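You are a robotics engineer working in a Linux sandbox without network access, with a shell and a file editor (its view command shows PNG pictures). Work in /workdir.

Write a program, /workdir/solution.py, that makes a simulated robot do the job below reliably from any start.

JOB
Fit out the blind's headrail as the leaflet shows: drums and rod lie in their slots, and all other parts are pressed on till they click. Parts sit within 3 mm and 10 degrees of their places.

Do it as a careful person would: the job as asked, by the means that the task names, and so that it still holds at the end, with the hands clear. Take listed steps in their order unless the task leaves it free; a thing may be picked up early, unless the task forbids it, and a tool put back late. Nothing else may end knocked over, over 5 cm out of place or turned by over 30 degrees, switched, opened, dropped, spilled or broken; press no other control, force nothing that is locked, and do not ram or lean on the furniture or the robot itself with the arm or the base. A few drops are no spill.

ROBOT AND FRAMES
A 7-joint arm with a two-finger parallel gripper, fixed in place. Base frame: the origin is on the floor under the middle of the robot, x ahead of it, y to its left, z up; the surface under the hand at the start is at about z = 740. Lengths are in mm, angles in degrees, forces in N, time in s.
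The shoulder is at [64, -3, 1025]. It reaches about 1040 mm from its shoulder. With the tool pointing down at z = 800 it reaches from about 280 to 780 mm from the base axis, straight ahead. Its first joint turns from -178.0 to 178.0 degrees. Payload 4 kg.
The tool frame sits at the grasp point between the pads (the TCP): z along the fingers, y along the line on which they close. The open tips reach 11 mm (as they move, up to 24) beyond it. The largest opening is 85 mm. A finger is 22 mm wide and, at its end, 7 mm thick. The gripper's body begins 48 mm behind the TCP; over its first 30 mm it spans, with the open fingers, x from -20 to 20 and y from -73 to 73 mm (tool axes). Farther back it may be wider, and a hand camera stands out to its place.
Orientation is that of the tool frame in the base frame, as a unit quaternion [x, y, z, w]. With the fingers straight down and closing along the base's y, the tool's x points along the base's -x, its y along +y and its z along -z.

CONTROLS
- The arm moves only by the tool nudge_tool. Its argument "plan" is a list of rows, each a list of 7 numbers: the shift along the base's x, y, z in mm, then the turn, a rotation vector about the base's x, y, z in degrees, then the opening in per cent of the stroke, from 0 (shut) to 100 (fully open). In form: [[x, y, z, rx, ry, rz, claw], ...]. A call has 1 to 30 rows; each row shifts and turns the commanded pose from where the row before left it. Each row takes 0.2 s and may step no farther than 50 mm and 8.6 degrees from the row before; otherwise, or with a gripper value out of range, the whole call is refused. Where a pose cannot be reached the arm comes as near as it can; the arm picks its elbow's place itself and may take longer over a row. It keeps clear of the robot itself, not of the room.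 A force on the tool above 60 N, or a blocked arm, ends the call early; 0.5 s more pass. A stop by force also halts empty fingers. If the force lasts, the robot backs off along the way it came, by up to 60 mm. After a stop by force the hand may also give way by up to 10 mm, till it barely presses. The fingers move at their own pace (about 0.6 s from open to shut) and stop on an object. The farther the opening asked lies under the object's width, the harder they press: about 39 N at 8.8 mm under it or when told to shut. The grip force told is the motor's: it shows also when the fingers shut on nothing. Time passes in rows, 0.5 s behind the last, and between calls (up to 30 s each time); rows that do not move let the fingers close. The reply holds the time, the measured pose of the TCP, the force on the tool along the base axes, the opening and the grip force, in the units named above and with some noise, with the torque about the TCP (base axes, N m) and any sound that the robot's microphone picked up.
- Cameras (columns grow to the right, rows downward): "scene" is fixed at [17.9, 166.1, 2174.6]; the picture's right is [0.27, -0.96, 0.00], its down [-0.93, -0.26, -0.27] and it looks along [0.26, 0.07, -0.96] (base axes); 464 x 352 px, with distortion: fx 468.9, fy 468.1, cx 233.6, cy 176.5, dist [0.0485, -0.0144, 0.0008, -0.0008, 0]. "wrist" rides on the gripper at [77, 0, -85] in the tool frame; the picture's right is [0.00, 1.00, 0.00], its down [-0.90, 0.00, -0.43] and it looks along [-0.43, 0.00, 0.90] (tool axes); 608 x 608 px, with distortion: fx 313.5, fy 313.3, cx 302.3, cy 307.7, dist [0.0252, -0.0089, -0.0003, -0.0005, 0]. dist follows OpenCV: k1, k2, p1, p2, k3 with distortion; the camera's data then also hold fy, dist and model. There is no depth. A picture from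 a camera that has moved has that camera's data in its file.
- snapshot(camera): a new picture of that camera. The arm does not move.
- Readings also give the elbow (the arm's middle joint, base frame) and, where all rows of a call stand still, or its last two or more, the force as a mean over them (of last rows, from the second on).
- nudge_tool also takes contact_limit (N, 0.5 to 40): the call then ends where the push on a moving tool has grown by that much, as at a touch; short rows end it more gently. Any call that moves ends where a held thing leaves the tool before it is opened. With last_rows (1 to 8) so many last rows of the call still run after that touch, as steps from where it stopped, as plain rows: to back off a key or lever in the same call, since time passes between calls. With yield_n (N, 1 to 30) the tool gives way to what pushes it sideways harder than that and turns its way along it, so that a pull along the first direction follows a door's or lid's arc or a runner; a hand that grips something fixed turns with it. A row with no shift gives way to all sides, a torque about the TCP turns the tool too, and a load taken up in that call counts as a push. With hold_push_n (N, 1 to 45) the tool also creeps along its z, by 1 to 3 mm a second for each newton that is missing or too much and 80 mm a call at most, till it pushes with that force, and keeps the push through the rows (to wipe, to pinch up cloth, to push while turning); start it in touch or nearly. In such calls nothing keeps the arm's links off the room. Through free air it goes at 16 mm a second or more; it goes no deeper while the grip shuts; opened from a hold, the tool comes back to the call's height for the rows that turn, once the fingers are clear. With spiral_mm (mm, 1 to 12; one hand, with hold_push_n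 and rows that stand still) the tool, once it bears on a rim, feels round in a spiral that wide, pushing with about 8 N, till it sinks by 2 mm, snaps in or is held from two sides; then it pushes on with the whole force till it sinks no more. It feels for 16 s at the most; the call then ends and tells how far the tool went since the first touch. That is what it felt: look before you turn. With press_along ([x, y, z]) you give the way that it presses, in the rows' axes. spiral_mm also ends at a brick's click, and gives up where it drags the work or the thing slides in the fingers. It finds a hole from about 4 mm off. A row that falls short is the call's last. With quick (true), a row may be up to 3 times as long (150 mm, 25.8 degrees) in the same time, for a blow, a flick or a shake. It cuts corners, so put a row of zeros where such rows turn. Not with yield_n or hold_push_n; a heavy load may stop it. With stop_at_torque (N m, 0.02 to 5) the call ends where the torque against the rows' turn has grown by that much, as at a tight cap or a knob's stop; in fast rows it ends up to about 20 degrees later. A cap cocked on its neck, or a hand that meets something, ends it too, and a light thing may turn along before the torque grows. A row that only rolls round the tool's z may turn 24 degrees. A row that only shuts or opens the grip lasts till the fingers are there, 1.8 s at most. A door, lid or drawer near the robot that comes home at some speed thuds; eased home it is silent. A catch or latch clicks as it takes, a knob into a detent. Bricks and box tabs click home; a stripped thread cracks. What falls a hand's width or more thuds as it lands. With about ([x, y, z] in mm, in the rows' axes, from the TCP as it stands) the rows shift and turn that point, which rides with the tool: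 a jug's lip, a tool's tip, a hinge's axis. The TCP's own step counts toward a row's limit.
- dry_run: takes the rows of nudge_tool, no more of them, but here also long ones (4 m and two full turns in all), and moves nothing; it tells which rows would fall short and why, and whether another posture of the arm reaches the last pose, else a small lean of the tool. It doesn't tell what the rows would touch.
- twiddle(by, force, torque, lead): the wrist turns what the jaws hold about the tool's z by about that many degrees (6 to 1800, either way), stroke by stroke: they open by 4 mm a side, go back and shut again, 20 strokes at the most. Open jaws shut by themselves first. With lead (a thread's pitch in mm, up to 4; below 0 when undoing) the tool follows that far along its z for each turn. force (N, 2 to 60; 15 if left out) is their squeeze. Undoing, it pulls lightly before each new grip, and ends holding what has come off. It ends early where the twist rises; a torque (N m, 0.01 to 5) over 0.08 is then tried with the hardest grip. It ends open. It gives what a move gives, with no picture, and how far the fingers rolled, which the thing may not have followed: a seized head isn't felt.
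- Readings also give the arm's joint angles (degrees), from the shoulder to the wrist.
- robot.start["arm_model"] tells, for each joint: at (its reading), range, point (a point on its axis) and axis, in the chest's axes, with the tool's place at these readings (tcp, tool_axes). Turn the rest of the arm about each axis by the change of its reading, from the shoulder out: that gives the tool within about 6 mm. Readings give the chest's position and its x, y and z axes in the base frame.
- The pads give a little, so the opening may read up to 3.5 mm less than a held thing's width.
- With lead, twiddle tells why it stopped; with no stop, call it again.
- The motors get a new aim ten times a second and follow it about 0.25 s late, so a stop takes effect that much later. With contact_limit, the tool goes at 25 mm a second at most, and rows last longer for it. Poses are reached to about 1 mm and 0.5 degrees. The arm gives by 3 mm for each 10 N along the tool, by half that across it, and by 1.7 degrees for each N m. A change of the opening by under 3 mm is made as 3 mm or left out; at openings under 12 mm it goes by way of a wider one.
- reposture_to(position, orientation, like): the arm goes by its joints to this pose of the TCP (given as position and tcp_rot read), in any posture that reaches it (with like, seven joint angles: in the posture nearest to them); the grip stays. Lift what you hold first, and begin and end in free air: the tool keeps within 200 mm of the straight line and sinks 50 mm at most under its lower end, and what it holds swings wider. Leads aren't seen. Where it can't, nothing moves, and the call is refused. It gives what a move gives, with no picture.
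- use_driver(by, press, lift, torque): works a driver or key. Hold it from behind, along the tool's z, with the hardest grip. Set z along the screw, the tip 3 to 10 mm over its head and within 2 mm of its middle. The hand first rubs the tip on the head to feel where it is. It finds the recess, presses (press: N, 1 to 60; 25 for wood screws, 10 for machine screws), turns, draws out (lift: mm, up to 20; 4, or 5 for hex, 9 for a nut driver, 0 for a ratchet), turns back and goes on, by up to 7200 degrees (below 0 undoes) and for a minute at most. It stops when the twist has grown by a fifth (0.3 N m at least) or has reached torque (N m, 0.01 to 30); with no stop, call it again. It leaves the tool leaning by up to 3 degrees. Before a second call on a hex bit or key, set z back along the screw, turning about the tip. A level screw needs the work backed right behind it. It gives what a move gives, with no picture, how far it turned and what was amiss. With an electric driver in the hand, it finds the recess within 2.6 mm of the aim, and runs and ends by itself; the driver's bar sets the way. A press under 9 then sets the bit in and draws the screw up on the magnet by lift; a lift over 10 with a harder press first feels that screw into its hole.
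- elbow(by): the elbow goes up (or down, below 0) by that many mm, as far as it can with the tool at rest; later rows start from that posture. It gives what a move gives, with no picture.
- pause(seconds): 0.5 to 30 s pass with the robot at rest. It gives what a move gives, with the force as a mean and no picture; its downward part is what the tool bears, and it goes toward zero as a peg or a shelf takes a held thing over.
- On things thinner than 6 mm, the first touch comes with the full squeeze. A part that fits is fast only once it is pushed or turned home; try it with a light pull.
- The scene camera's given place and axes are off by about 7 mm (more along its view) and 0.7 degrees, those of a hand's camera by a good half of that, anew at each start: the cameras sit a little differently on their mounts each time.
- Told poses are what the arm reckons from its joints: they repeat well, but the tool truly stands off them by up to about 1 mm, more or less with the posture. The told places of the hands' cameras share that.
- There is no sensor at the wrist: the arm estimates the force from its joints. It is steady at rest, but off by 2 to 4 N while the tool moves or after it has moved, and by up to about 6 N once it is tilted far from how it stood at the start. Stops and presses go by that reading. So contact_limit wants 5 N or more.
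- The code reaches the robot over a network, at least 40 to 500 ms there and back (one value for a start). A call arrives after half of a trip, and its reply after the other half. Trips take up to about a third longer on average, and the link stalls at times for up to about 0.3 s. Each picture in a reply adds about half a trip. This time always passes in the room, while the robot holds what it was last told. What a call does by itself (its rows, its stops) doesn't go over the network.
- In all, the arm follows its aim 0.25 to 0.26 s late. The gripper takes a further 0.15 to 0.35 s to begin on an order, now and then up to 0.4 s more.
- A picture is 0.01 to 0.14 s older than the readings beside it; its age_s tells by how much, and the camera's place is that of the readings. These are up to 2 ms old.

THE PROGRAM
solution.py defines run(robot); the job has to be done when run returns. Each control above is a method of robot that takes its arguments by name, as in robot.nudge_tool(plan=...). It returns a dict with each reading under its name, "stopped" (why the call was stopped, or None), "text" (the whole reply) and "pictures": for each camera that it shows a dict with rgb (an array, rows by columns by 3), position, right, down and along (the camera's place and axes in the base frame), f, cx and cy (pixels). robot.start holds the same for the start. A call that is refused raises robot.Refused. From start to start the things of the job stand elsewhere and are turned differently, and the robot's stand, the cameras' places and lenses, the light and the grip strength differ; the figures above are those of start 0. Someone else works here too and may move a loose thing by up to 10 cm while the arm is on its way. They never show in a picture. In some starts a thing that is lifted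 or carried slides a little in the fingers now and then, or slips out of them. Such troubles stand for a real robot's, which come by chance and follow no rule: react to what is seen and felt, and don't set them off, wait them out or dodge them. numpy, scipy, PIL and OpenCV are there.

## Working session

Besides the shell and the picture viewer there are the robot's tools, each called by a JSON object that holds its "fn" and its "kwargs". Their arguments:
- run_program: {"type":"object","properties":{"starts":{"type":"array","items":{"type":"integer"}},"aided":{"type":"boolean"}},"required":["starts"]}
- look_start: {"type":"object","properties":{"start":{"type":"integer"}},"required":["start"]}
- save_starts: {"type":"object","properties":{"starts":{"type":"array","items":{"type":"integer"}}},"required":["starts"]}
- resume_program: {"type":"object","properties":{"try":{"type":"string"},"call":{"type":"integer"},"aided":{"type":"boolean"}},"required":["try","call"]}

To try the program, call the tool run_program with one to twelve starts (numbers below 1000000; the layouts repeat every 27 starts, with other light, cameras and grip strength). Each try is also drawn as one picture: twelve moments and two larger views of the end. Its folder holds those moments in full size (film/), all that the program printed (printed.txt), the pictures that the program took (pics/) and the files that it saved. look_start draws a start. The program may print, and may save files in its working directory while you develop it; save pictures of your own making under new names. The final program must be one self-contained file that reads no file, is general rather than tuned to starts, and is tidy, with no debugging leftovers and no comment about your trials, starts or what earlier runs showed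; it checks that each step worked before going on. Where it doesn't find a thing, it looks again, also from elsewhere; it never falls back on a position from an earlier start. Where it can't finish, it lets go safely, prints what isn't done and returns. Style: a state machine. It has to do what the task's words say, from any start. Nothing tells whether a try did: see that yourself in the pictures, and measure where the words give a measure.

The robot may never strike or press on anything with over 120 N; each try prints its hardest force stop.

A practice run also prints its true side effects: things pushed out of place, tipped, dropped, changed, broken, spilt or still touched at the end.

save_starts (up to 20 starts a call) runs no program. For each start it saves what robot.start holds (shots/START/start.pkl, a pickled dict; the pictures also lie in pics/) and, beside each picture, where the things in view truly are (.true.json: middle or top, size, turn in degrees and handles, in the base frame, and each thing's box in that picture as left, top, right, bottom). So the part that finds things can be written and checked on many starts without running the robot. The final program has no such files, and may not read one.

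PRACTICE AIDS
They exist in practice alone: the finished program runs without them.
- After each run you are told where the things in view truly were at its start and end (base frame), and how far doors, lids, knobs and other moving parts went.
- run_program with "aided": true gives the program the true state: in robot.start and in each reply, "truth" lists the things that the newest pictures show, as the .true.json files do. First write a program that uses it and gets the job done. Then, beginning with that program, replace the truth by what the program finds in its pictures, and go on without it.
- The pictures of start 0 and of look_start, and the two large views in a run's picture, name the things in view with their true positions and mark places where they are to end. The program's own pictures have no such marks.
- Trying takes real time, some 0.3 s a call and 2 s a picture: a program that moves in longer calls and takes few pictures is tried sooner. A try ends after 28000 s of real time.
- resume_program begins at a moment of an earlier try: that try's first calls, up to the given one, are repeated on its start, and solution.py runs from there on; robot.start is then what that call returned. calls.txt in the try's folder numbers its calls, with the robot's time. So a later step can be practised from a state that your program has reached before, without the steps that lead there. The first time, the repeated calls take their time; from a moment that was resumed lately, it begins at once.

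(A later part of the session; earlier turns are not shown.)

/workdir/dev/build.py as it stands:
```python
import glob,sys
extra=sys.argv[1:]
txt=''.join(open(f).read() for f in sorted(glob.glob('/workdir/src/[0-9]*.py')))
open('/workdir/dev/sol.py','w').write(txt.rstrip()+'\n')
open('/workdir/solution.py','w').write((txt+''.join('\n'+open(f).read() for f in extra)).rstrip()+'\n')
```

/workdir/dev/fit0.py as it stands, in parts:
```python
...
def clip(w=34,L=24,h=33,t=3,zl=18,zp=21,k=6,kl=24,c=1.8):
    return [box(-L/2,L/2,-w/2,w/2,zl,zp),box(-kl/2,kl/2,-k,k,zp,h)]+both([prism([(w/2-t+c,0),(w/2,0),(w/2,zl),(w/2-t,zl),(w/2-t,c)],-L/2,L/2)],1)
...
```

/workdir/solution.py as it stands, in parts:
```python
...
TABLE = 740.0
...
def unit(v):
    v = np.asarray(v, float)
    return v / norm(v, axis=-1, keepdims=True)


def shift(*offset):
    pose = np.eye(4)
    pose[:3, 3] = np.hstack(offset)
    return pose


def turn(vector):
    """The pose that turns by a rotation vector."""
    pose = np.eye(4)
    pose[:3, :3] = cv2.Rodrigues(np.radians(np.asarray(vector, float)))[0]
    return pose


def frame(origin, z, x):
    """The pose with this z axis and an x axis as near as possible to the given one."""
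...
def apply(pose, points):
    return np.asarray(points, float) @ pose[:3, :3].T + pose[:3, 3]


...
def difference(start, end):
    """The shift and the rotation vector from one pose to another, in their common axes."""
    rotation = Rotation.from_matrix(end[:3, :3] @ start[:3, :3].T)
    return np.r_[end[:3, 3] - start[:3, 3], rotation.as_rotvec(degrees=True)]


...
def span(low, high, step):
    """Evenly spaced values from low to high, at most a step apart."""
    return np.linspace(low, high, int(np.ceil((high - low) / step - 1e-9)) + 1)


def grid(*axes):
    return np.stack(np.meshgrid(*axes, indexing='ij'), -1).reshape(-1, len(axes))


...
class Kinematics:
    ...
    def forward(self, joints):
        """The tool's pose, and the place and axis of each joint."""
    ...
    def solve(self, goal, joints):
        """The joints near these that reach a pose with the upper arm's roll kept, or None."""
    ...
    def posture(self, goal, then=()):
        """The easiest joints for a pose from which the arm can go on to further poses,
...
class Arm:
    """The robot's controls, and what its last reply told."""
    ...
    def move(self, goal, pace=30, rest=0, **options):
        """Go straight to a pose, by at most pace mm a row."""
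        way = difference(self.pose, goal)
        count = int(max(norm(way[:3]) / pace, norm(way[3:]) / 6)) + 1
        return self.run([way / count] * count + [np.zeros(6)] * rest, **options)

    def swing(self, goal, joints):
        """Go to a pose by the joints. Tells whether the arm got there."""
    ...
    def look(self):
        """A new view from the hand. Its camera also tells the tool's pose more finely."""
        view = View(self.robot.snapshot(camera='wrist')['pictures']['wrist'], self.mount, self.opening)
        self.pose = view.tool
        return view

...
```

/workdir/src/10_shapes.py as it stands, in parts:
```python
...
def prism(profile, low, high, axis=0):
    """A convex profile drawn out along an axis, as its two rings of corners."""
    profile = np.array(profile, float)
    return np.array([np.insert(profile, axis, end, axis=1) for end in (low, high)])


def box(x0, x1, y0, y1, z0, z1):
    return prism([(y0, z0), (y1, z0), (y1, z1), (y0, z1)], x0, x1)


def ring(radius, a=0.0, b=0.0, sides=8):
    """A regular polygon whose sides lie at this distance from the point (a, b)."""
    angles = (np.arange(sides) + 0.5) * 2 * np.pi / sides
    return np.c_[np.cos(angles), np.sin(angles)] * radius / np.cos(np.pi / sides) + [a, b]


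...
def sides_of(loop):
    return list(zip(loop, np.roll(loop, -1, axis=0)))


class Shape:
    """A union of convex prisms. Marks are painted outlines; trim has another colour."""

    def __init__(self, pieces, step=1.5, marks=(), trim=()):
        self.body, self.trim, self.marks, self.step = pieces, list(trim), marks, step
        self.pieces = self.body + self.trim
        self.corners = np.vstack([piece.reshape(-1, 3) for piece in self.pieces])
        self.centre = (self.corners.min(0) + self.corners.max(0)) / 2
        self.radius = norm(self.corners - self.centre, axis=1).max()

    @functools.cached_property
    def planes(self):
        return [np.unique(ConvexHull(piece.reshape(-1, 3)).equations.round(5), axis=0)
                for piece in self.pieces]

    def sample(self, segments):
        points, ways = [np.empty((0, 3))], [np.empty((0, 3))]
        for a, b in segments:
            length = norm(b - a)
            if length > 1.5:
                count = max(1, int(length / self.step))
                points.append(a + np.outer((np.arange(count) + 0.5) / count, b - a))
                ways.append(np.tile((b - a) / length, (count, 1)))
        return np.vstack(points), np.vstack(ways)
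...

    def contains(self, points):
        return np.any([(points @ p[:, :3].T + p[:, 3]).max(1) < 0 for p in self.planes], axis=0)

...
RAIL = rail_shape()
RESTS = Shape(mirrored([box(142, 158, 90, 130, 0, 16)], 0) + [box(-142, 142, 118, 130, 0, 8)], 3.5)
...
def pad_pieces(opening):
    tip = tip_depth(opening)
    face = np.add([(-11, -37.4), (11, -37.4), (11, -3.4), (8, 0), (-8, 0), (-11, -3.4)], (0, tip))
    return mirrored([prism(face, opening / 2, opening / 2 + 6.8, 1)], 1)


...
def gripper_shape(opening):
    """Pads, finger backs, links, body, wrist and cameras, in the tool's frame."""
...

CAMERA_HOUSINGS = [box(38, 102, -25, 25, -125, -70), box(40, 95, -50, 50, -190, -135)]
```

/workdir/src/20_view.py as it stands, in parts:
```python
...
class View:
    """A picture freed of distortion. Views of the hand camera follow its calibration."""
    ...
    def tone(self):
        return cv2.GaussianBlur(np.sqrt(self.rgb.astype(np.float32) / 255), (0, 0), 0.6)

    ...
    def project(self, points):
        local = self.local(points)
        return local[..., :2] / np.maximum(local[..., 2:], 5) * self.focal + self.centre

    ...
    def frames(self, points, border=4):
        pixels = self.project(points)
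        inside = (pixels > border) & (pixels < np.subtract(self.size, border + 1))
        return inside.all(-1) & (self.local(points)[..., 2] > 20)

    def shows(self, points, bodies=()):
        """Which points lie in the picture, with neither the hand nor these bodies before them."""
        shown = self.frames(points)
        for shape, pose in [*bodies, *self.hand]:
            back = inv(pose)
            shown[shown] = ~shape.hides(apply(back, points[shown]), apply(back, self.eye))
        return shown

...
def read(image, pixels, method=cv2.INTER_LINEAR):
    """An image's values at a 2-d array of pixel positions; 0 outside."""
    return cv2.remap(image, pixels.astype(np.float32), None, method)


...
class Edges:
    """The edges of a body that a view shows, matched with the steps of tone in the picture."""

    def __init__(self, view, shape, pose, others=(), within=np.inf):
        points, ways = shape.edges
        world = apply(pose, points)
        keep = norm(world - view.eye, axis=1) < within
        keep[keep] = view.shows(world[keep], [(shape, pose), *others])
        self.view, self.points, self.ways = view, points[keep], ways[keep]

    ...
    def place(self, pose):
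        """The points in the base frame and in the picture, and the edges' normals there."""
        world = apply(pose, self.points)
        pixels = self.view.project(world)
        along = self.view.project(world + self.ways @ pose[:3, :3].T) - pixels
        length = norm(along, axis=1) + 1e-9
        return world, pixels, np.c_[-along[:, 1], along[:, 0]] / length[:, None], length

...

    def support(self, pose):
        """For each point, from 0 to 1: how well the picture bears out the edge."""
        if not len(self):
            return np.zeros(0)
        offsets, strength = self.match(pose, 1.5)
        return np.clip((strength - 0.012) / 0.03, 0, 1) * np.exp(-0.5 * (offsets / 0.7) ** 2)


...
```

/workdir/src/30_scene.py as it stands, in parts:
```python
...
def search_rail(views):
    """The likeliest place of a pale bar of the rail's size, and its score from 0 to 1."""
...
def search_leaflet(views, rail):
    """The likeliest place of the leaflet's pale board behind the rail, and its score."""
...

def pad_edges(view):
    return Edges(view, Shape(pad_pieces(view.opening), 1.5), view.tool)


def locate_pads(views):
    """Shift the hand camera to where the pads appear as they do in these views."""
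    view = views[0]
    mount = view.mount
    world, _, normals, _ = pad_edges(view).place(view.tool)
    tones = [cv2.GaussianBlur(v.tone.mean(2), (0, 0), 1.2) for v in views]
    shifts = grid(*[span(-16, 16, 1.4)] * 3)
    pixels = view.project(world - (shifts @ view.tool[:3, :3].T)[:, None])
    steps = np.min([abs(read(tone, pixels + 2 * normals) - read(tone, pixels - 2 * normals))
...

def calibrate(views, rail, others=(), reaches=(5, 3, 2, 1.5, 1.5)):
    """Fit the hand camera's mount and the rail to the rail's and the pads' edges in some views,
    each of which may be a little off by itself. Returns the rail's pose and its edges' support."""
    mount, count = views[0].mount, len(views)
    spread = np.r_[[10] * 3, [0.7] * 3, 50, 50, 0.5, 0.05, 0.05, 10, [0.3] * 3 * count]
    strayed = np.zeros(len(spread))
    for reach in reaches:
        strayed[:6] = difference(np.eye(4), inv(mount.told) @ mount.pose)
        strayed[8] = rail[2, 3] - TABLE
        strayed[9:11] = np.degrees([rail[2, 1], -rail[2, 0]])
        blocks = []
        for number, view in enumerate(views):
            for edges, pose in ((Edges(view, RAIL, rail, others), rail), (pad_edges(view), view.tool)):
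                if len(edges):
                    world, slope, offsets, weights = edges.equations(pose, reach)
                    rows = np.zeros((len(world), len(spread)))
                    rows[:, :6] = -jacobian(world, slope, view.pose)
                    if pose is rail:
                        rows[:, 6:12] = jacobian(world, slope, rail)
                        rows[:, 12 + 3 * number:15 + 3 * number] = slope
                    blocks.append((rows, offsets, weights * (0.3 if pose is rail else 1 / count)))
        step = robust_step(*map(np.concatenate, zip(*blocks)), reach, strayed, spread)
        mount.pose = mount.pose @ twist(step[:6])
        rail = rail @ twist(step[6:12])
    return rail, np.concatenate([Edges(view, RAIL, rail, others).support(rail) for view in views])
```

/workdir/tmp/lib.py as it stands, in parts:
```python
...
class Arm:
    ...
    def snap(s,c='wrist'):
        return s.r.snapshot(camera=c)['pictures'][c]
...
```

View /workdir/tmp/a.png

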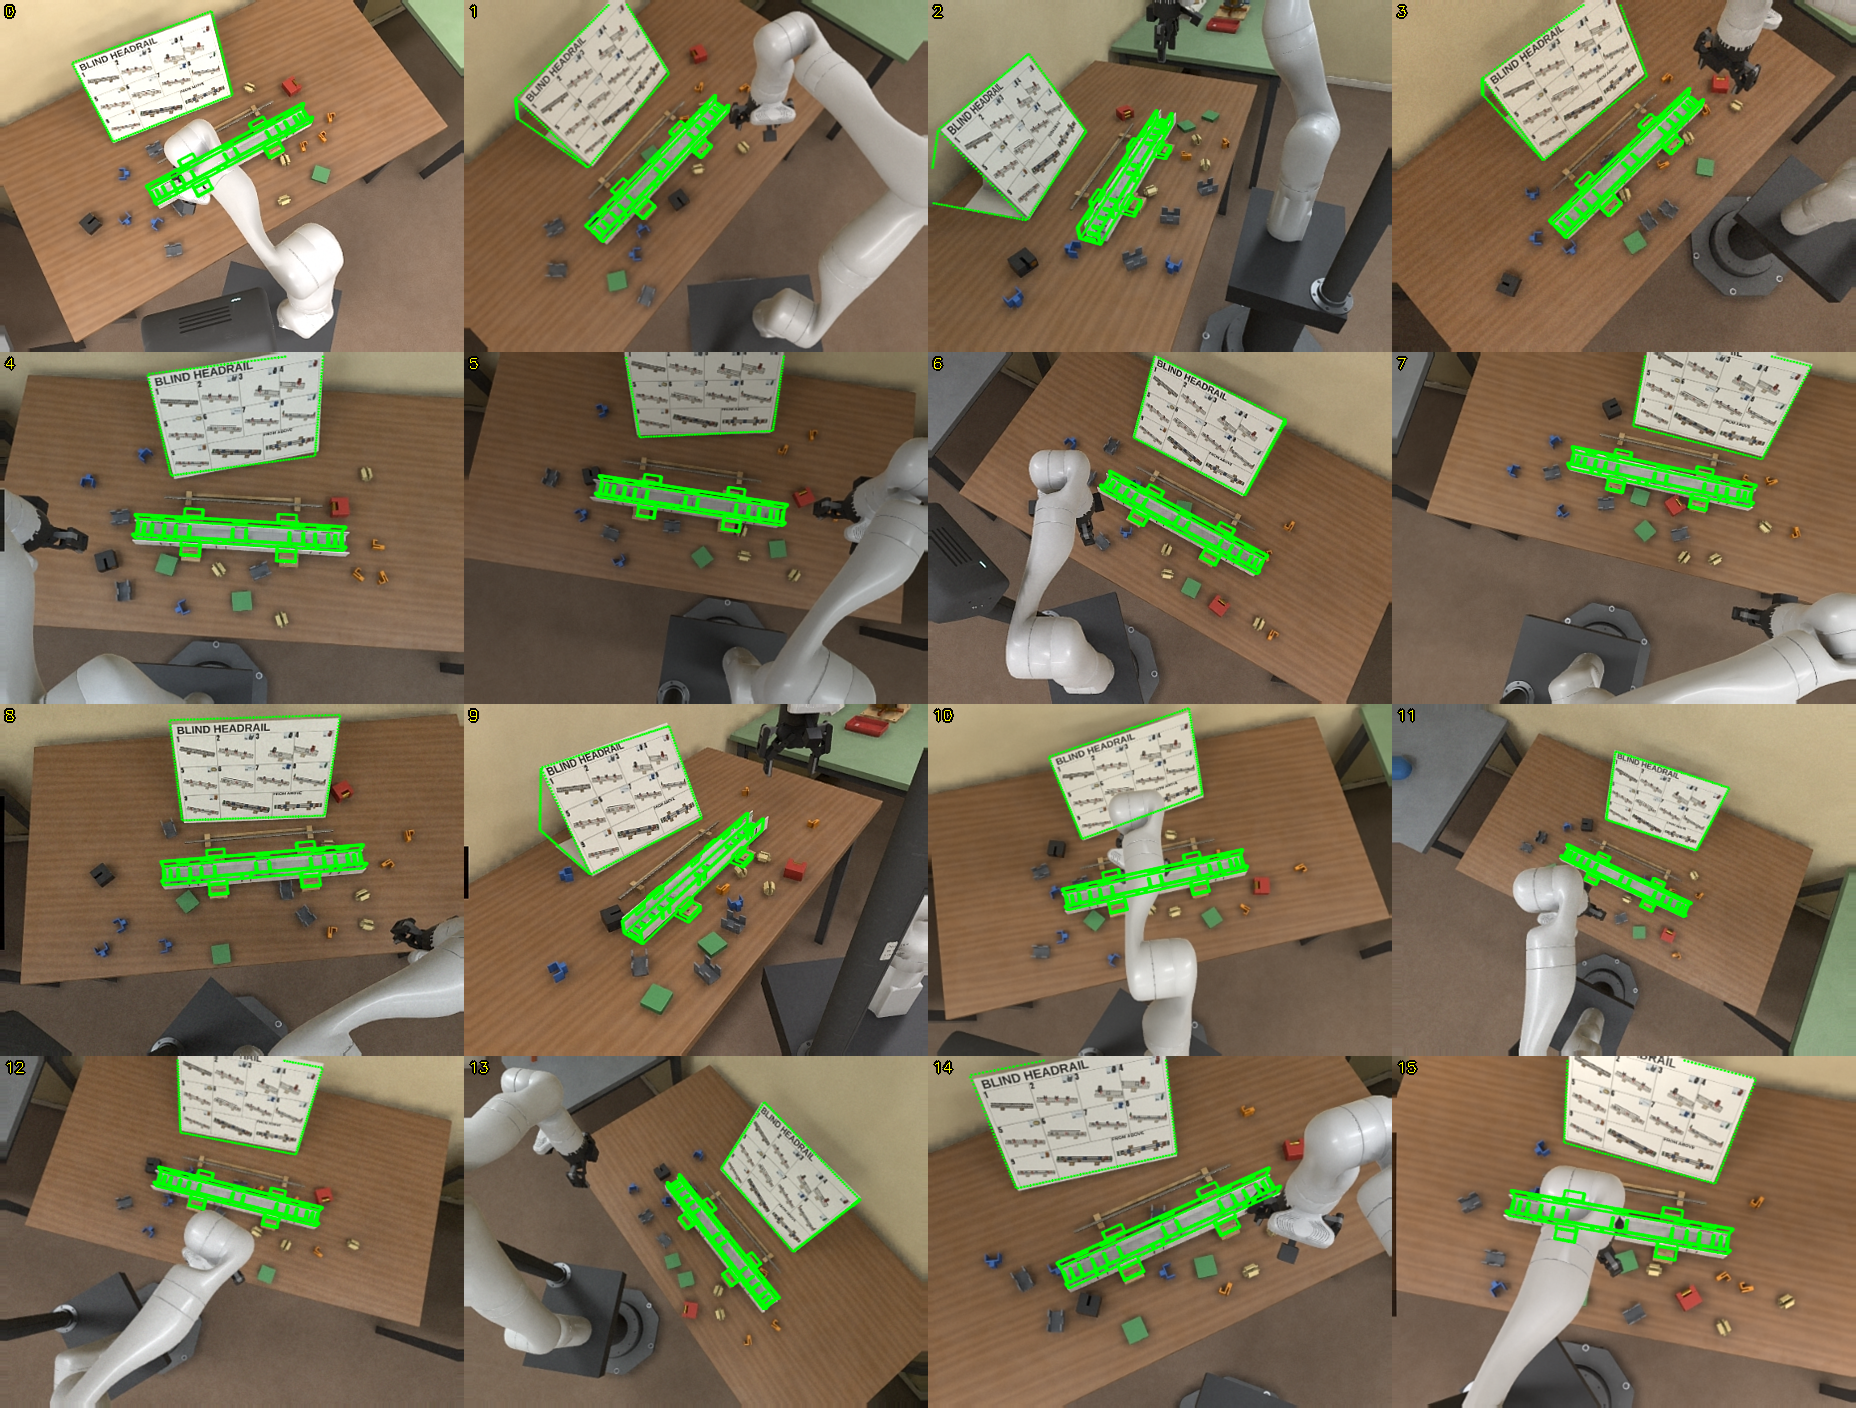

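View /workdir/tmp/b.png

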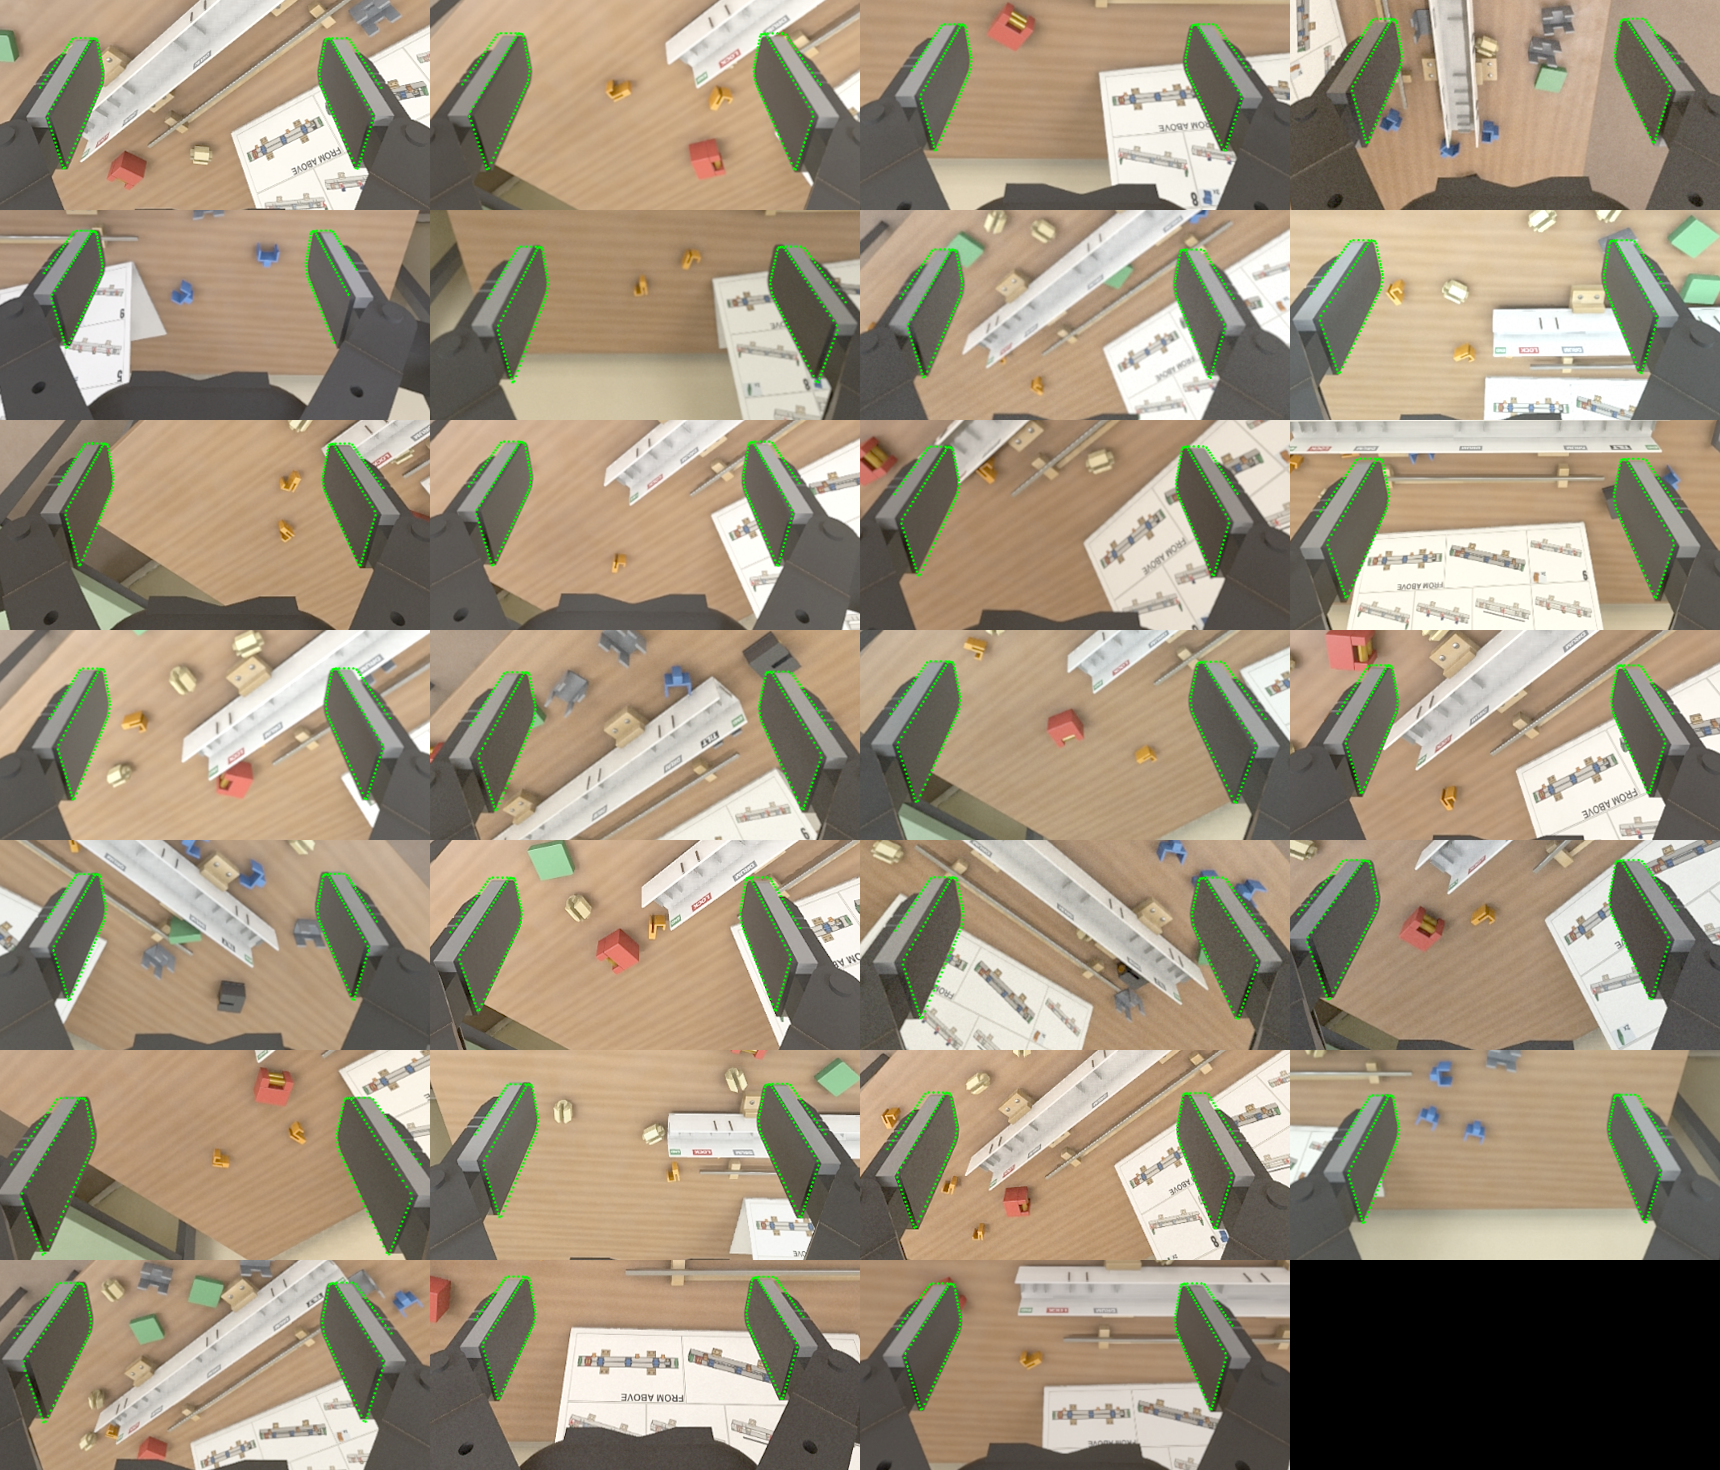

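```bash
cd /workdir/src
python3 - <<'EOF'
import re
def sub(f,a,b):
    s=open(f).read();assert a in s,(f,a);open(f,'w').write(s.replace(a,b))
sub('20_view.py','''        """Which points lie in the picture, with neither the hand nor these bodies before them."""
        shown = self.frames(points)
        for shape, pose in [*bodies, *self.hand]:''','''        """Which points lie in the picture with none of these bodies before them."""
        shown = self.frames(points)
        for shape, pose in bodies:''')
sub('20_view.py','''    def __init__(self, view, shape, pose, others=(), within=np.inf):
        points, ways = shape.edges
        world = apply(pose, points)
        keep = norm(world - view.eye, axis=1) < within
        keep[keep] = view.shows(world[keep], [(shape, pose), *others])''','''    def __init__(self, view, shape, pose, others=(), within=np.inf, behind_hand=True):
        points, ways = shape.edges
        world = apply(pose, points)
        keep = norm(world - view.eye, axis=1) < within
        keep[keep] = view.shows(world[keep], [(shape, pose), *others, *view.hand * behind_hand])''')
sub('20_view.py','''    def support(self, pose):''','''    def sharpness(self, pose, offsets):
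        """For each of many shifts of the body: how strongly the tone steps across its edges."""
        world, _, normals, _ = self.place(pose)
        some = slice(None, None, len(world) // 400 + 1)
        pixels = self.view.project(world[some] + offsets[:, None])
        step = (read(self.view.soft, pixels + 2 * normals[some])
                - read(self.view.soft, pixels - 2 * normals[some]))
        return np.minimum(abs(step), 0.12).mean(1) * len(world)

    def support(self, pose):''')
sub('20_view.py','''    @functools.cached_property
    def logarithm(self):''','''    @functools.cached_property
    def soft(self):
        return cv2.GaussianBlur(self.tone.mean(2), (0, 0), 1.1)

    @functools.cached_property
    def logarithm(self):''')
s=open('20_view.py').read()
s+='''
def seek(views, shape, poses, offsets, others=()):
    """Of some poses of a body, each under many shifts, the one whose edges are sharpest."""
    edges = [e for e in (Edges(view, shape, poses[len(poses) // 2], others) for view in views) if len(e)]
    if not edges:
        return poses[len(poses) // 2]
    scores = np.array([sum(e.sharpness(pose, offsets) for e in edges) for pose in poses])
    pose, offset = np.unravel_index(scores.argmax(), scores.shape)
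    return shift(offsets[offset]) @ poses[pose]

'''
open('20_view.py','w').write(s)
s=open('30_scene.py').read()
a=s.index('def pad_edges');b=s.index('def calibrate')
s=s[:a]+'''def pad_edges(view):
    return Edges(view, Shape(pad_pieces(view.opening)), view.tool, behind_hand=False)


def locate_pads(views):
    """Shift the hand camera to where the pads appear as they do in these views."""
    shifts = grid(*[span(-18, 18, 1.4)] * 3)
    score = sum(pad_edges(view).sharpness(view.tool, -shifts @ view.tool[:3, :3].T) for view in views)
    views[0].mount.pose = shift(shifts[score.argmax()]) @ views[0].mount.pose


'''+s[b:]
open('30_scene.py','w').write(s)
sub('10_shapes.py','''    def contains(self, points):''','''    def skin(self, step):
        """Points all over the pieces' faces, about a step apart."""
        points = []
        for a, b in self.pieces:
            middle = a.mean(0)
            rims = [np.vstack([np.linspace(p, q, int(norm(q - p) / step) + 2)[:-1] for p, q in
                               sides_of(middle + (a - middle) * scale)])
                    for scale in 1 - np.arange(0, 1, step / norm(a - middle, axis=1).max())]
            way = b[0] - a[0]
            points += [rims[0] + way * t for t in span(0, 1, step / norm(way))]
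            points += [rim + way * t for rim in rims[1:] for t in (0, 1)]
        return np.vstack(points)

    def contains(self, points):''')
sub('10_shapes.py','''CAMERA_HOUSINGS = [box(38, 102, -25, 25, -125, -70), box(40, 95, -50, 50, -190, -135)]
''','''WRIST_AND_CAMERAS = Shape([prism(ring(48), -360, -200, 2), box(38, 102, -25, 25, -125, -70),
                           box(40, 95, -50, 50, -190, -135)])


@functools.lru_cache(maxsize=None)
def gripper_skin(opening):
    """Points on the fingers, and points on the rest of the hand."""
    pieces = gripper_shape(opening).pieces
    fingers = Shape([pieces[k] for k in (0, 1, 2, 4)]).skin(3)
    rest = [Shape([pieces[k] for k in (3, 5, 6)]).skin(7), Shape(pieces[7:]).skin(14),
            WRIST_AND_CAMERAS.skin(14)]
    return fingers, np.vstack(rest)
''')
EOF
cat > 45_heights.py <<'EOF'

# ----------------------------------------------------------------------------------- obstacles

class Heights:
    """A map of the height of the table and of the bodies on it, round a point."""

    def __init__(self, bodies, centre, size, cell):
        self.corner, self.cell = np.asarray(centre[:2]) - size / 2, cell
        self.top = np.full((int(size / cell) + 1,) * 2, TABLE, np.float32)
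        self.grown = {}
        for shape, pose in bodies:
            if abs(apply(pose, shape.centre)[:2] - centre[:2]).max() < size / 2 + shape.radius:
                for piece, planes in zip(shape.pieces, shape.planes):
                    self.add(apply(pose, piece.reshape(-1, 3)), planes @ inv(pose))

    def add(self, corners, planes):
        cells = (corners[:, :2] - self.corner) / self.cell
        low = np.clip(np.floor(cells.min(0)), 0, len(self.top)).astype(int)
        high = np.clip(np.ceil(cells.max(0)) + 1, 0, len(self.top)).astype(int)
        if (high > low).all():
            mask = np.zeros(high - low, np.uint8)
            outline = cv2.convexHull(((cells - low)[:, ::-1] * 8).round().astype(np.int32))
            cv2.fillConvexPoly(mask, outline, 1, shift=3)
            places = (np.argwhere(mask) + low) * self.cell + self.corner
            roofs = planes[planes[:, 2] > 0.3]
            height = (-(places @ roofs[:, :2].T + roofs[:, 3]) / roofs[:, 2]).min(1, initial=corners[:, 2].max())
            window = self.top[low[0]:high[0], low[1]:high[1]]
            window[mask > 0] = np.maximum(window[mask > 0], height)

    def gap(self, points, margin):
        """How far a set of points could sink before it comes within a margin of something."""
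        if margin not in self.grown:
            size = 2 * int(round(margin / self.cell)) + 1
            self.grown[margin] = cv2.dilate(self.top, cv2.getStructuringElement(cv2.MORPH_ELLIPSE, (size, size)))
        cells = np.clip(((points[..., :2] - self.corner) / self.cell + 0.5).astype(int), 0, len(self.top) - 1)
        return (points[..., 2] - self.grown[margin][cells[..., 0], cells[..., 1]]).min(-1)

EOF
cat > 55_pilot.py <<'EOF'

class Pilot:
    """Takes the hand, and what it holds, through free air."""

    def __init__(self, arm, world):
        self.arm, self.world, self.kinematics = arm, world, arm.kinematics

    def clear(self, heights, joints, load, pose=None):
        """Whether the forearm, the hand and its load keep off everything in a posture."""
        tool, points, _ = self.kinematics.forward(joints)
        hand = np.vstack([*gripper_skin(round(self.arm.opening)), load])
        forearm = np.linspace(points[3], points[5], 8)[:, None] + grid(*[(-45, 0, 45)] * 2, [-55])
        return heights.gap(np.vstack([apply(tool if pose is None else pose, hand), *forearm]), 8) > 12

    def legs(self, heights, start, end, load):
        """The postures at which a clear way by the joints is cut into nearly straight legs."""
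        path = np.linspace(start, end, int(abs(end - start).max() / 3) + 2)
        if not all(self.clear(heights, joints, load) for joints in path[1:]):
            return None
        places = np.array([self.kinematics.forward(joints)[0][:3, 3] for joints in path])
        stops, first = [], 0
        for last in range(2, len(path)):
            bow = places[first:last + 1] - np.linspace(places[first], places[last], last - first + 1)
            if norm(bow, axis=1).max() > 90 or bow[:, 2].min() < -25:
                first = last - 1
                stops.append(path[first])
        return stops + [end]

    def route(self, heights, end, load):
        """The postures on a clear way, for which the shoulder draws the hand up if need be."""
        start, lift = self.arm.joints, np.array([0, -1, 0, 0, 0, 0.5, 0])
        for first, last in ((0, 0), (8, 0), (0, 8), (8, 8), (18, 18), (30, 30), (45, 45)):
            corners = [start] + [start + first * lift] * (first > 0) + [end + last * lift] * (last > 0) + [end]
            stops = []
            for a, b in zip(corners, corners[1:]):
                within = (abs(b) < self.kinematics.limits[:, 1]).all()
                legs = self.legs(heights, a, b, load) if within else None
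                if legs is None:
                    break
                stops += legs
            else:
                return stops
        return None

    def travel(self, goal, then=(), load=np.empty((0, 3))):
        """Go to a pose, in a posture that also reaches the poses to follow. Tells if it got there."""
        arm, kinematics = self.arm, self.kinematics
        heights = self.world.heights(np.zeros(3), 2400, 4)
        way = difference(arm.pose, goal)
        if norm(way[:3]) < 120 and norm(way[3:]) < 25:
            postures = [kinematics.solve(pose, arm.joints) for pose in (goal, *then)]
            if max(map(kinematics.strain, postures)) < 1.2 and all(
                    self.clear(heights, arm.joints + t * (postures[0] - arm.joints), load, pose) for t, pose in
                    ((t, shift(t * way[:3]) @ frame(arm.pose[:3, 3], *(turn(t * way[3:]) @ arm.pose)[:3, [2, 0]].T))
                     for t in (0.25, 0.5, 0.75, 1))):
                if arm.move(goal) and norm(difference(arm.pose, goal)) < 4:
                    return True
        joints, _ = kinematics.posture(goal, then)
        if joints is None or not self.clear(heights, joints, load):
            return False
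        stops = self.route(heights, joints, load)
        return stops is not None and all(arm.swing(kinematics.forward(stop)[0] if stop is not joints else goal, stop)
                                         for stop in stops)

    def viewpoints(self, target, distance, turns=(0, 40, -40, 90, -90), leans=(0, 15, 30, 45)):
        """Tool poses from which the hand camera has a target clear of the fingers, easiest first."""
        outward = unit((target - self.kinematics.shoulder) * [1, 1, 0])
        eye = self.arm.mount.pose[:3, 3]
        for lean, yaw in sorted(itertools.product(leans, turns), key=lambda o: o[0] + turns.index(o[1]) * 4):
            pose = turn(np.cross(outward, Z) * lean) @ turn(Z * yaw) @ frame(np.zeros(3), -Z, outward)
            pose = shift(target - apply(pose, eye + distance * unit([-0.14, 0, 1]))) @ pose
            if self.kinematics.posture(pose)[1] < 1.5:
                yield pose

    def look_at(self, target, distance, **ways):
        """A view of a target from about this far, or from farther where that is blocked."""
        for farther in (0, 60, 140):
            for pose in self.viewpoints(target, distance + farther, **ways):
                if self.travel(pose):
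                    return self.arm.look()
        return None

EOF
cat > /workdir/dev/collect.py <<'EOF'
class World:
    rail = leaflet = None
    def heights(self, centre, size, cell):
        return Heights([(RAIL, self.rail), (RESTS, self.rail), (Shape([prism([(-30, 0), (130, 290), (310, 290), (310, 0)], -240, 240)]), self.leaflet)], centre, size, cell)

def run(robot):
    import pickle
    arm = Arm(robot); world = World(); pilot = Pilot(arm, world)
    truth = []; snap = robot.snapshot; log = []
    class P:
        Refused = robot.Refused
        def snapshot(s, **k):
            r = snap(**k); log.append((r['pictures'][k['camera']], r.get('truth'), arm.opening)); return r
        def nudge_tool(s, **k): return robot.nudge_tool(**k)
        def reposture_to(s, **k):
            try: r = robot.reposture_to(**k)
            except robot.Refused as e: print('refused', e, k); raise
            print('swing', r['t'], np.round(k['like']), np.round(np.subtract(r['joint angles'], k['like'])), r['stopped']); return r
    arm.robot = P()
    scene, first = View(robot.start['pictures']['scene']), View(robot.start['pictures']['wrist'], arm.mount, arm.opening)
    locate_pads([first])
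    score, rail = search_rail([scene, first])
    if rail[:3, 3] @ rail[:3, 1] < 0: rail = rail @ turn(Z * 180)
    world.rail = rail; world.leaflet = search_leaflet([scene, first], rail)[1]
    over = pilot.look_at(apply(rail, [0, 60, 0]), 500, leans=(15, 0, 30))
    views = [first, over]
    rail = seek(views, RAIL, [rail @ turn(Z * a) for a in span(-2.4, 2.4, 0.4)], grid(span(-40, 40, 2.5), span(-40, 40, 2.5), [0]))
    world.rail, support = calibrate(views, rail); print('rail', support.mean(), difference(arm.mount.told, arm.mount.pose).round(2))
    world.leaflet = search_leaflet([scene] + views, world.rail)[1]
    for k, (x, y) in enumerate([(-420, -130), (-140, -130), (140, -130), (420, -130), (420, 150), (140, 110), (-140, 110), (-420, 150)]):
        v = pilot.look_at(apply(world.rail, [x, y, 0]), 330, **({'turns': (90, -90, 40, -40, 0)} if k == 1 else {'turns': (-90, 90, -40, 40, 0)} if k == 2 else {}))
        if v: views.append(v)
        else: print('no view', x, y)
    world.rail, support = calibrate(views, world.rail); print('rail', support.mean(), difference(arm.mount.told, arm.mount.pose).round(2))
    things = {}
    for p, t, o in log:
        for th in t or []: things[(th['name'], tuple(np.round(np.array(th['centre'][:2]) / 12)))] = th
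    things = list(things.values()); print(len(things)); rng = np.random.default_rng(int(abs(arm.pose[0, 3]) * 10))
    for name in ('end brace', 'valance hook', 'tilt gear', 'drum cradle', 'ladder drum'):
        some = [t for t in things if t['name'] == name]
        for t in (some if name == 'end brace' else some[:1]):
            pilot.look_at(np.array(t['centre'], float), 200)
    pickle.dump(dict(log=log, rail=world.rail, leaflet=world.leaflet, told=arm.mount.told, mount=arm.mount.pose, start={k: v for k, v in robot.start.items()}), open('data.pkl', 'wb'))
EOF
cd /workdir; python3 dev/build.py dev/collect.py; python3 -c "
import solution as s,numpy as np
print([len(x) for x in s.gripper_skin(40)])"
```

```text
[1682, 2794]
```

{"fn": "run_program", "kwargs": {"starts": [0,1], "aided": true}}

```text
start 0: the program ran to its end; ended at 71 s after 32 calls; force stops 0; side effects: none; picture: runs/007_start0/film.png
truly, at the start (base frame, mm): ladder drum middle [387.0, 103.0, 753.0], turned -54.0 degrees; ladder drum middle [517.0, 130.0, 753.0], turned -147.0 degrees; ladder drum middle [738.0, 304.0, 753.0], turned 81.0 degrees; tilt rod middle [553.0, 369.0, 759.0], turned -45.0 degrees; drum cradle middle [280.0, 409.0, 755.0], turned -34.0 degrees; drum cradle middle [147.0, 392.0, 755.0], turned -155.0 degrees; drum cradle middle [444.0, 547.0, 755.0], turned -136.0 degrees; tilt gear middle [159.0, 664.0, 755.0], turned 150.0 degrees; cord lock middle [777.0, 169.0, 756.0], turned 140.0 degrees; drum clip middle [200.0, 563.0, 752.0], turned -122.0 degrees; drum clip middle [213.0, 468.0, 752.0], turned 74.0 degrees; drum clip middle [340.0, 616.0, 752.0], turned -71.0 degrees; end brace middle [501.0, 9.0, 747.0], turned -5.0 degrees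; end brace middle [362.0, 287.0, 747.0], turned 64.0 degrees; valance hook middle [579.0, 80.0, 750.0], turned 173.0 degrees; valance hook middle [701.0, 15.0, 750.0], turned 161.0 degrees
truly, at the end (base frame, mm): ladder drum middle [387.0, 103.0, 753.0], turned -54.0 degrees; ladder drum middle [517.0, 130.0, 753.0], turned -147.0 degrees; ladder drum middle [738.0, 304.0, 753.0], turned 81.0 degrees; tilt rod middle [553.0, 369.0, 759.0], turned -45.0 degrees; drum cradle middle [280.0, 409.0, 755.0], turned -34.0 degrees; drum cradle middle [147.0, 392.0, 755.0], turned -155.0 degrees; drum cradle middle [444.0, 547.0, 755.0], turned -136.0 degrees; tilt gear middle [159.0, 664.0, 755.0], turned 150.0 degrees; cord lock middle [777.0, 169.0, 756.0], turned 140.0 degrees; drum clip middle [200.0, 563.0, 752.0], turned -122.0 degrees; drum clip middle [213.0, 468.0, 752.0], turned 74.0 degrees; drum clip middle [340.0, 616.0, 752.0], turned -71.0 degrees; end brace middle [501.0, 9.0, 747.0], turned -5.0 degrees; end brace middle [362.0, 287.0, 747.0], turned 64.0 degrees; valance hook middle [579.0, 80.0, 750.0], turned 173.0 degrees; valance hook middle [701.0, 15.0, 750.0], turned 161.0 degrees
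swing 9.8 [ 37.  39.   0.  32.   0. 109.   1.] [ 0.  0.  1. -0. -1.  0.  1.] None
rail 0.7820651448614031 [ 4.1   0.76 -1.98 -0.2  -0.2   0.19]
swing 16.2 [87. 24.  0. 88.  0. 68.  1.] [-1.  0. -2. -0.  0.  0. -0.] None
swing 22.1 [ 48.  13.   0. 104.   0.  63.  96.] [-2.  0. -2. -0.  1.  0. -1.] None
swing 32.5 [ 18.  21.   0.  93.   0.  66. -94.] [ 0. -0.  1.  0. -0. -0.  1.] None
swing 38.1 [-9. 42.  0. 56.  0. 81.  0.] [-0.  0. -0. -0. -0.  0.  0.] None
swing 40.5 [ 7. 53.  0. 40. -0. 72.  0.] [-0.  0. -0. -0.  0.  0.  0.] None
swing 42.4 [25. 46.  0. 48.  0. 85.  0.] [-0.  0. -1. -0.  0.  0. -0.] None
swing 45.1 [50. 40.  0. 61.  0. 79.  1.] [-0.  0. -1. -0.  1. -0. -0.] None
swing 47.2 [72. 38.  0. 70. -0. 57.  1.] [-1.  0. -1. -0.  1.  1. -1.] None
rail 0.7418594855124494 [ 3.92  0.7  -2.1  -0.21 -0.1   0.16]
17
swing 51.9 [ 16.  28.  -0. 104.   0.  45.   0.] [ 1. -0.  1.  0. -0. -0.  0.] None
swing 53.3 [  1.  26.   0. 113.   0.  41.   1.] [ 1.  0.  2.  0. -1.  0.  1.] None
swing 56.1 [ 43.  23.   0. 118.   0.  39.   1.] [ 0.  0. -0. -0.  0.  0. -1.] None
swing 58.6 [ 9. 34.  0. 97.  0. 49.  1.] [-0.  0. -0.  0. -0. -0.  0.] None
swing 62.2 [70. 48. -0. 66. -0. 65.  1.] [-0.  0. -1. -0.  1.  0. -1.] None
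swing 64.2 [81. 51.  0. 61.  0. 69.  0.] [-1. -0. -2.  0.  1. -0. -1.] None
swing 68.0 [ 62.  27.   0. 108.   0.  45.   1.] [-0. -0. -1.  0.  1. -0. -1.] None
swing 70.9 [ 17.  15.   0. 130.   0.  35.   1.] [ 0. -0.  1.  0. -1. -0.  1.] None

start 1: the program ran to its end; ended at 80 s after 32 calls; force stops 0; side effects: none; picture: runs/007_start1/film.png
truly, at the start (base frame, mm): ladder drum middle [564.0, 7.0, 753.0], turned 33.0 degrees; ladder drum middle [504.0, 156.0, 753.0], turned 97.0 degrees; ladder drum middle [718.0, 119.0, 753.0], turned -79.0 degrees; tilt rod middle [588.0, 334.0, 759.0], turned -45.0 degrees; drum cradle middle [357.0, 587.0, 755.0], turned 24.0 degrees; drum cradle middle [234.0, 577.0, 755.0], turned 173.0 degrees; drum cradle middle [144.0, 328.0, 755.0], turned 65.0 degrees; tilt gear middle [410.0, 222.0, 755.0], turned 31.0 degrees; cord lock middle [925.0, 117.0, 756.0], turned -70.0 degrees; drum clip middle [328.0, 333.0, 752.0], turned 28.0 degrees; drum clip middle [259.0, 356.0, 752.0], turned 89.0 degrees; drum clip middle [377.0, 470.0, 752.0], turned 26.0 degrees; end brace middle [564.0, 296.0, 747.0], turned 32.0 degrees; end brace middle [191.0, 409.0, 747.0], turned -171.0 degrees; valance hook middle [675.0, 183.0, 750.0], turned 58.0 degrees; valance hook middle [775.0, -25.0, 750.0], turned 84.0 degrees
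truly, at the end (base frame, mm): ladder drum middle [564.0, 7.0, 753.0], turned 33.0 degrees; ladder drum middle [504.0, 156.0, 753.0], turned 97.0 degrees; ladder drum middle [718.0, 119.0, 753.0], turned -79.0 degrees; tilt rod middle [588.0, 334.0, 759.0], turned -45.0 degrees; drum cradle middle [357.0, 587.0, 755.0], turned 24.0 degrees; drum cradle middle [234.0, 577.0, 755.0], turned 173.0 degrees; drum cradle middle [144.0, 328.0, 755.0], turned 65.0 degrees; tilt gear middle [410.0, 222.0, 755.0], turned 31.0 degrees; cord lock middle [925.0, 117.0, 756.0], turned -70.0 degrees; drum clip middle [328.0, 333.0, 752.0], turned 28.0 degrees; drum clip middle [259.0, 356.0, 752.0], turned 89.0 degrees; drum clip middle [377.0, 470.0, 752.0], turned 26.0 degrees; end brace middle [564.0, 296.0, 747.0], turned 32.0 degrees; end brace middle [191.0, 409.0, 747.0], turned -171.0 degrees; valance hook middle [675.0, 183.0, 750.0], turned 58.0 degrees; valance hook middle [775.0, -25.0, 750.0], turned 84.0 degrees
swing 10.9 [28. 13. -2. 79.  1. 75.  6.] [-0.  0. -0.  0. -0. -0.  0.] None
swing 12.2 [31. 12.  0. 78. -0. 75.  1.] [-2.  0. -2. -0.  1. -0. -1.] None
rail 0.5942126685052604 [-0.25 -0.3   1.66 -0.1  -0.19 -0.22]
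swing 18.6 [82. 21.  0. 93.  0. 67. -0.] [-1.  0. -2. -0.  1.  0. -1.] None
swing 24.7 [ 40.  13.   0. 104.   0.  63.  95.] [-2.  0. -2. -0.  0. -0. -1.] None
swing 35.4 [ 12.  24.   0.  87.   0.  69. -93.] [ 2. -0.  3.  0. -1.  0.  1.] None
swing 41.4 [-11.  51.   0.  38.   0.  91.   1.] [-0.  0. -1. -0.  1.  0. -0.] None
swing 45.6 [ 4. 41.  0. 75. -1. 34.  1.] [-0.  0. -1. -0.  2.  1. -1.] None
swing 49.8 [20. 51.  0. 37.  0. 91.  0.] [-1. -0. -2.  0.  1. -1. -1.] None
swing 52.9 [45. 40.  0. 59.  0. 81.  0.] [-1.  0. -1. -0.  1.  0. -0.] None
swing 55.5 [68. 35.  0. 74. -0. 56.  0.] [-1. -0. -2.  0.  2. -0. -1.] None
rail 0.6975551392828279 [-0.68 -0.05  1.23  0.04  0.16 -0.18]
16
swing 59.7 [30. 41.  0. 83.  0. 57.  0.] [ 0.  0. -0. -0.  0.  0.  0.] None
swing 63.6 [ 72.  24.   0. 114.   0.  41.   0.] [ 1. -0.  1.  0. -1. -0.  1.] None
swing 67.5 [16. 47.  0. 68.  0. 64.  0.] [ 0.  0.  0. -0. -0. -0.  0.] None
swing 71.0 [ 32.  22.   0. 117.   0.  41.   1.] [-1.  0. -1. -0.  0. -0. -0.] None
swing 74.7 [63. 49.  0. 63.  0. 68.  0.] [-1.  0. -2. -1.  1.  1. -1.] None
swing 78.6 [ 3. 32. -0. 98.  0. 50.  1.] [-0. -0. -0.  0.  0. -0.  0.] None
swing 79.7 [  0.  31.   0. 100.   0.  49.   1.] [ 1. -0.  1.  0. -0.  0.  0.] None
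```

```bash
cd /workdir; sed -i "s/            print('swing'.*/            return r/; s/; print(len(things))//" dev/collect.py; sed -i "s/^def run(robot):/def run(robot):\n    out = open('log.txt', 'w'); print = lambda *a: out.write(' '.join(map(str, a)) + '\\\\n')/" dev/collect.py; echo "    out.close()" >> dev/collect.py; python3 dev/build.py dev/collect.py; tail -42 solution.py | head -20; ls runs/007_start0
```

```text
        return Heights([(RAIL, self.rail), (RESTS, self.rail), (Shape([prism([(-30, 0), (130, 290), (310, 290), (310, 0)], -240, 240)]), self.leaflet)], centre, size, cell)

def run(robot):
    out = open('log.txt', 'w'); print = lambda *a: out.write(' '.join(map(str, a)) + '\n')
    import pickle
    arm = Arm(robot); world = World(); pilot = Pilot(arm, world)
    truth = []; snap = robot.snapshot; log = []
    class P:
        Refused = robot.Refused
        def snapshot(s, **k):
            r = snap(**k); log.append((r['pictures'][k['camera']], r.get('truth'), arm.opening)); return r
        def nudge_tool(s, **k): return robot.nudge_tool(**k)
        def reposture_to(s, **k):
            try: r = robot.reposture_to(**k)
            except robot.Refused as e: print('refused', e, k); raise
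            return r
    arm.robot = P()
    scene, first = View(robot.start['pictures']['scene']), View(robot.start['pictures']['wrist'], arm.mount, arm.opening)
    locate_pads([first])
    score, rail = search_rail([scene, first])
calls.txt
data.pkl
film
film.png
pics
printed.txt
solution.py
```

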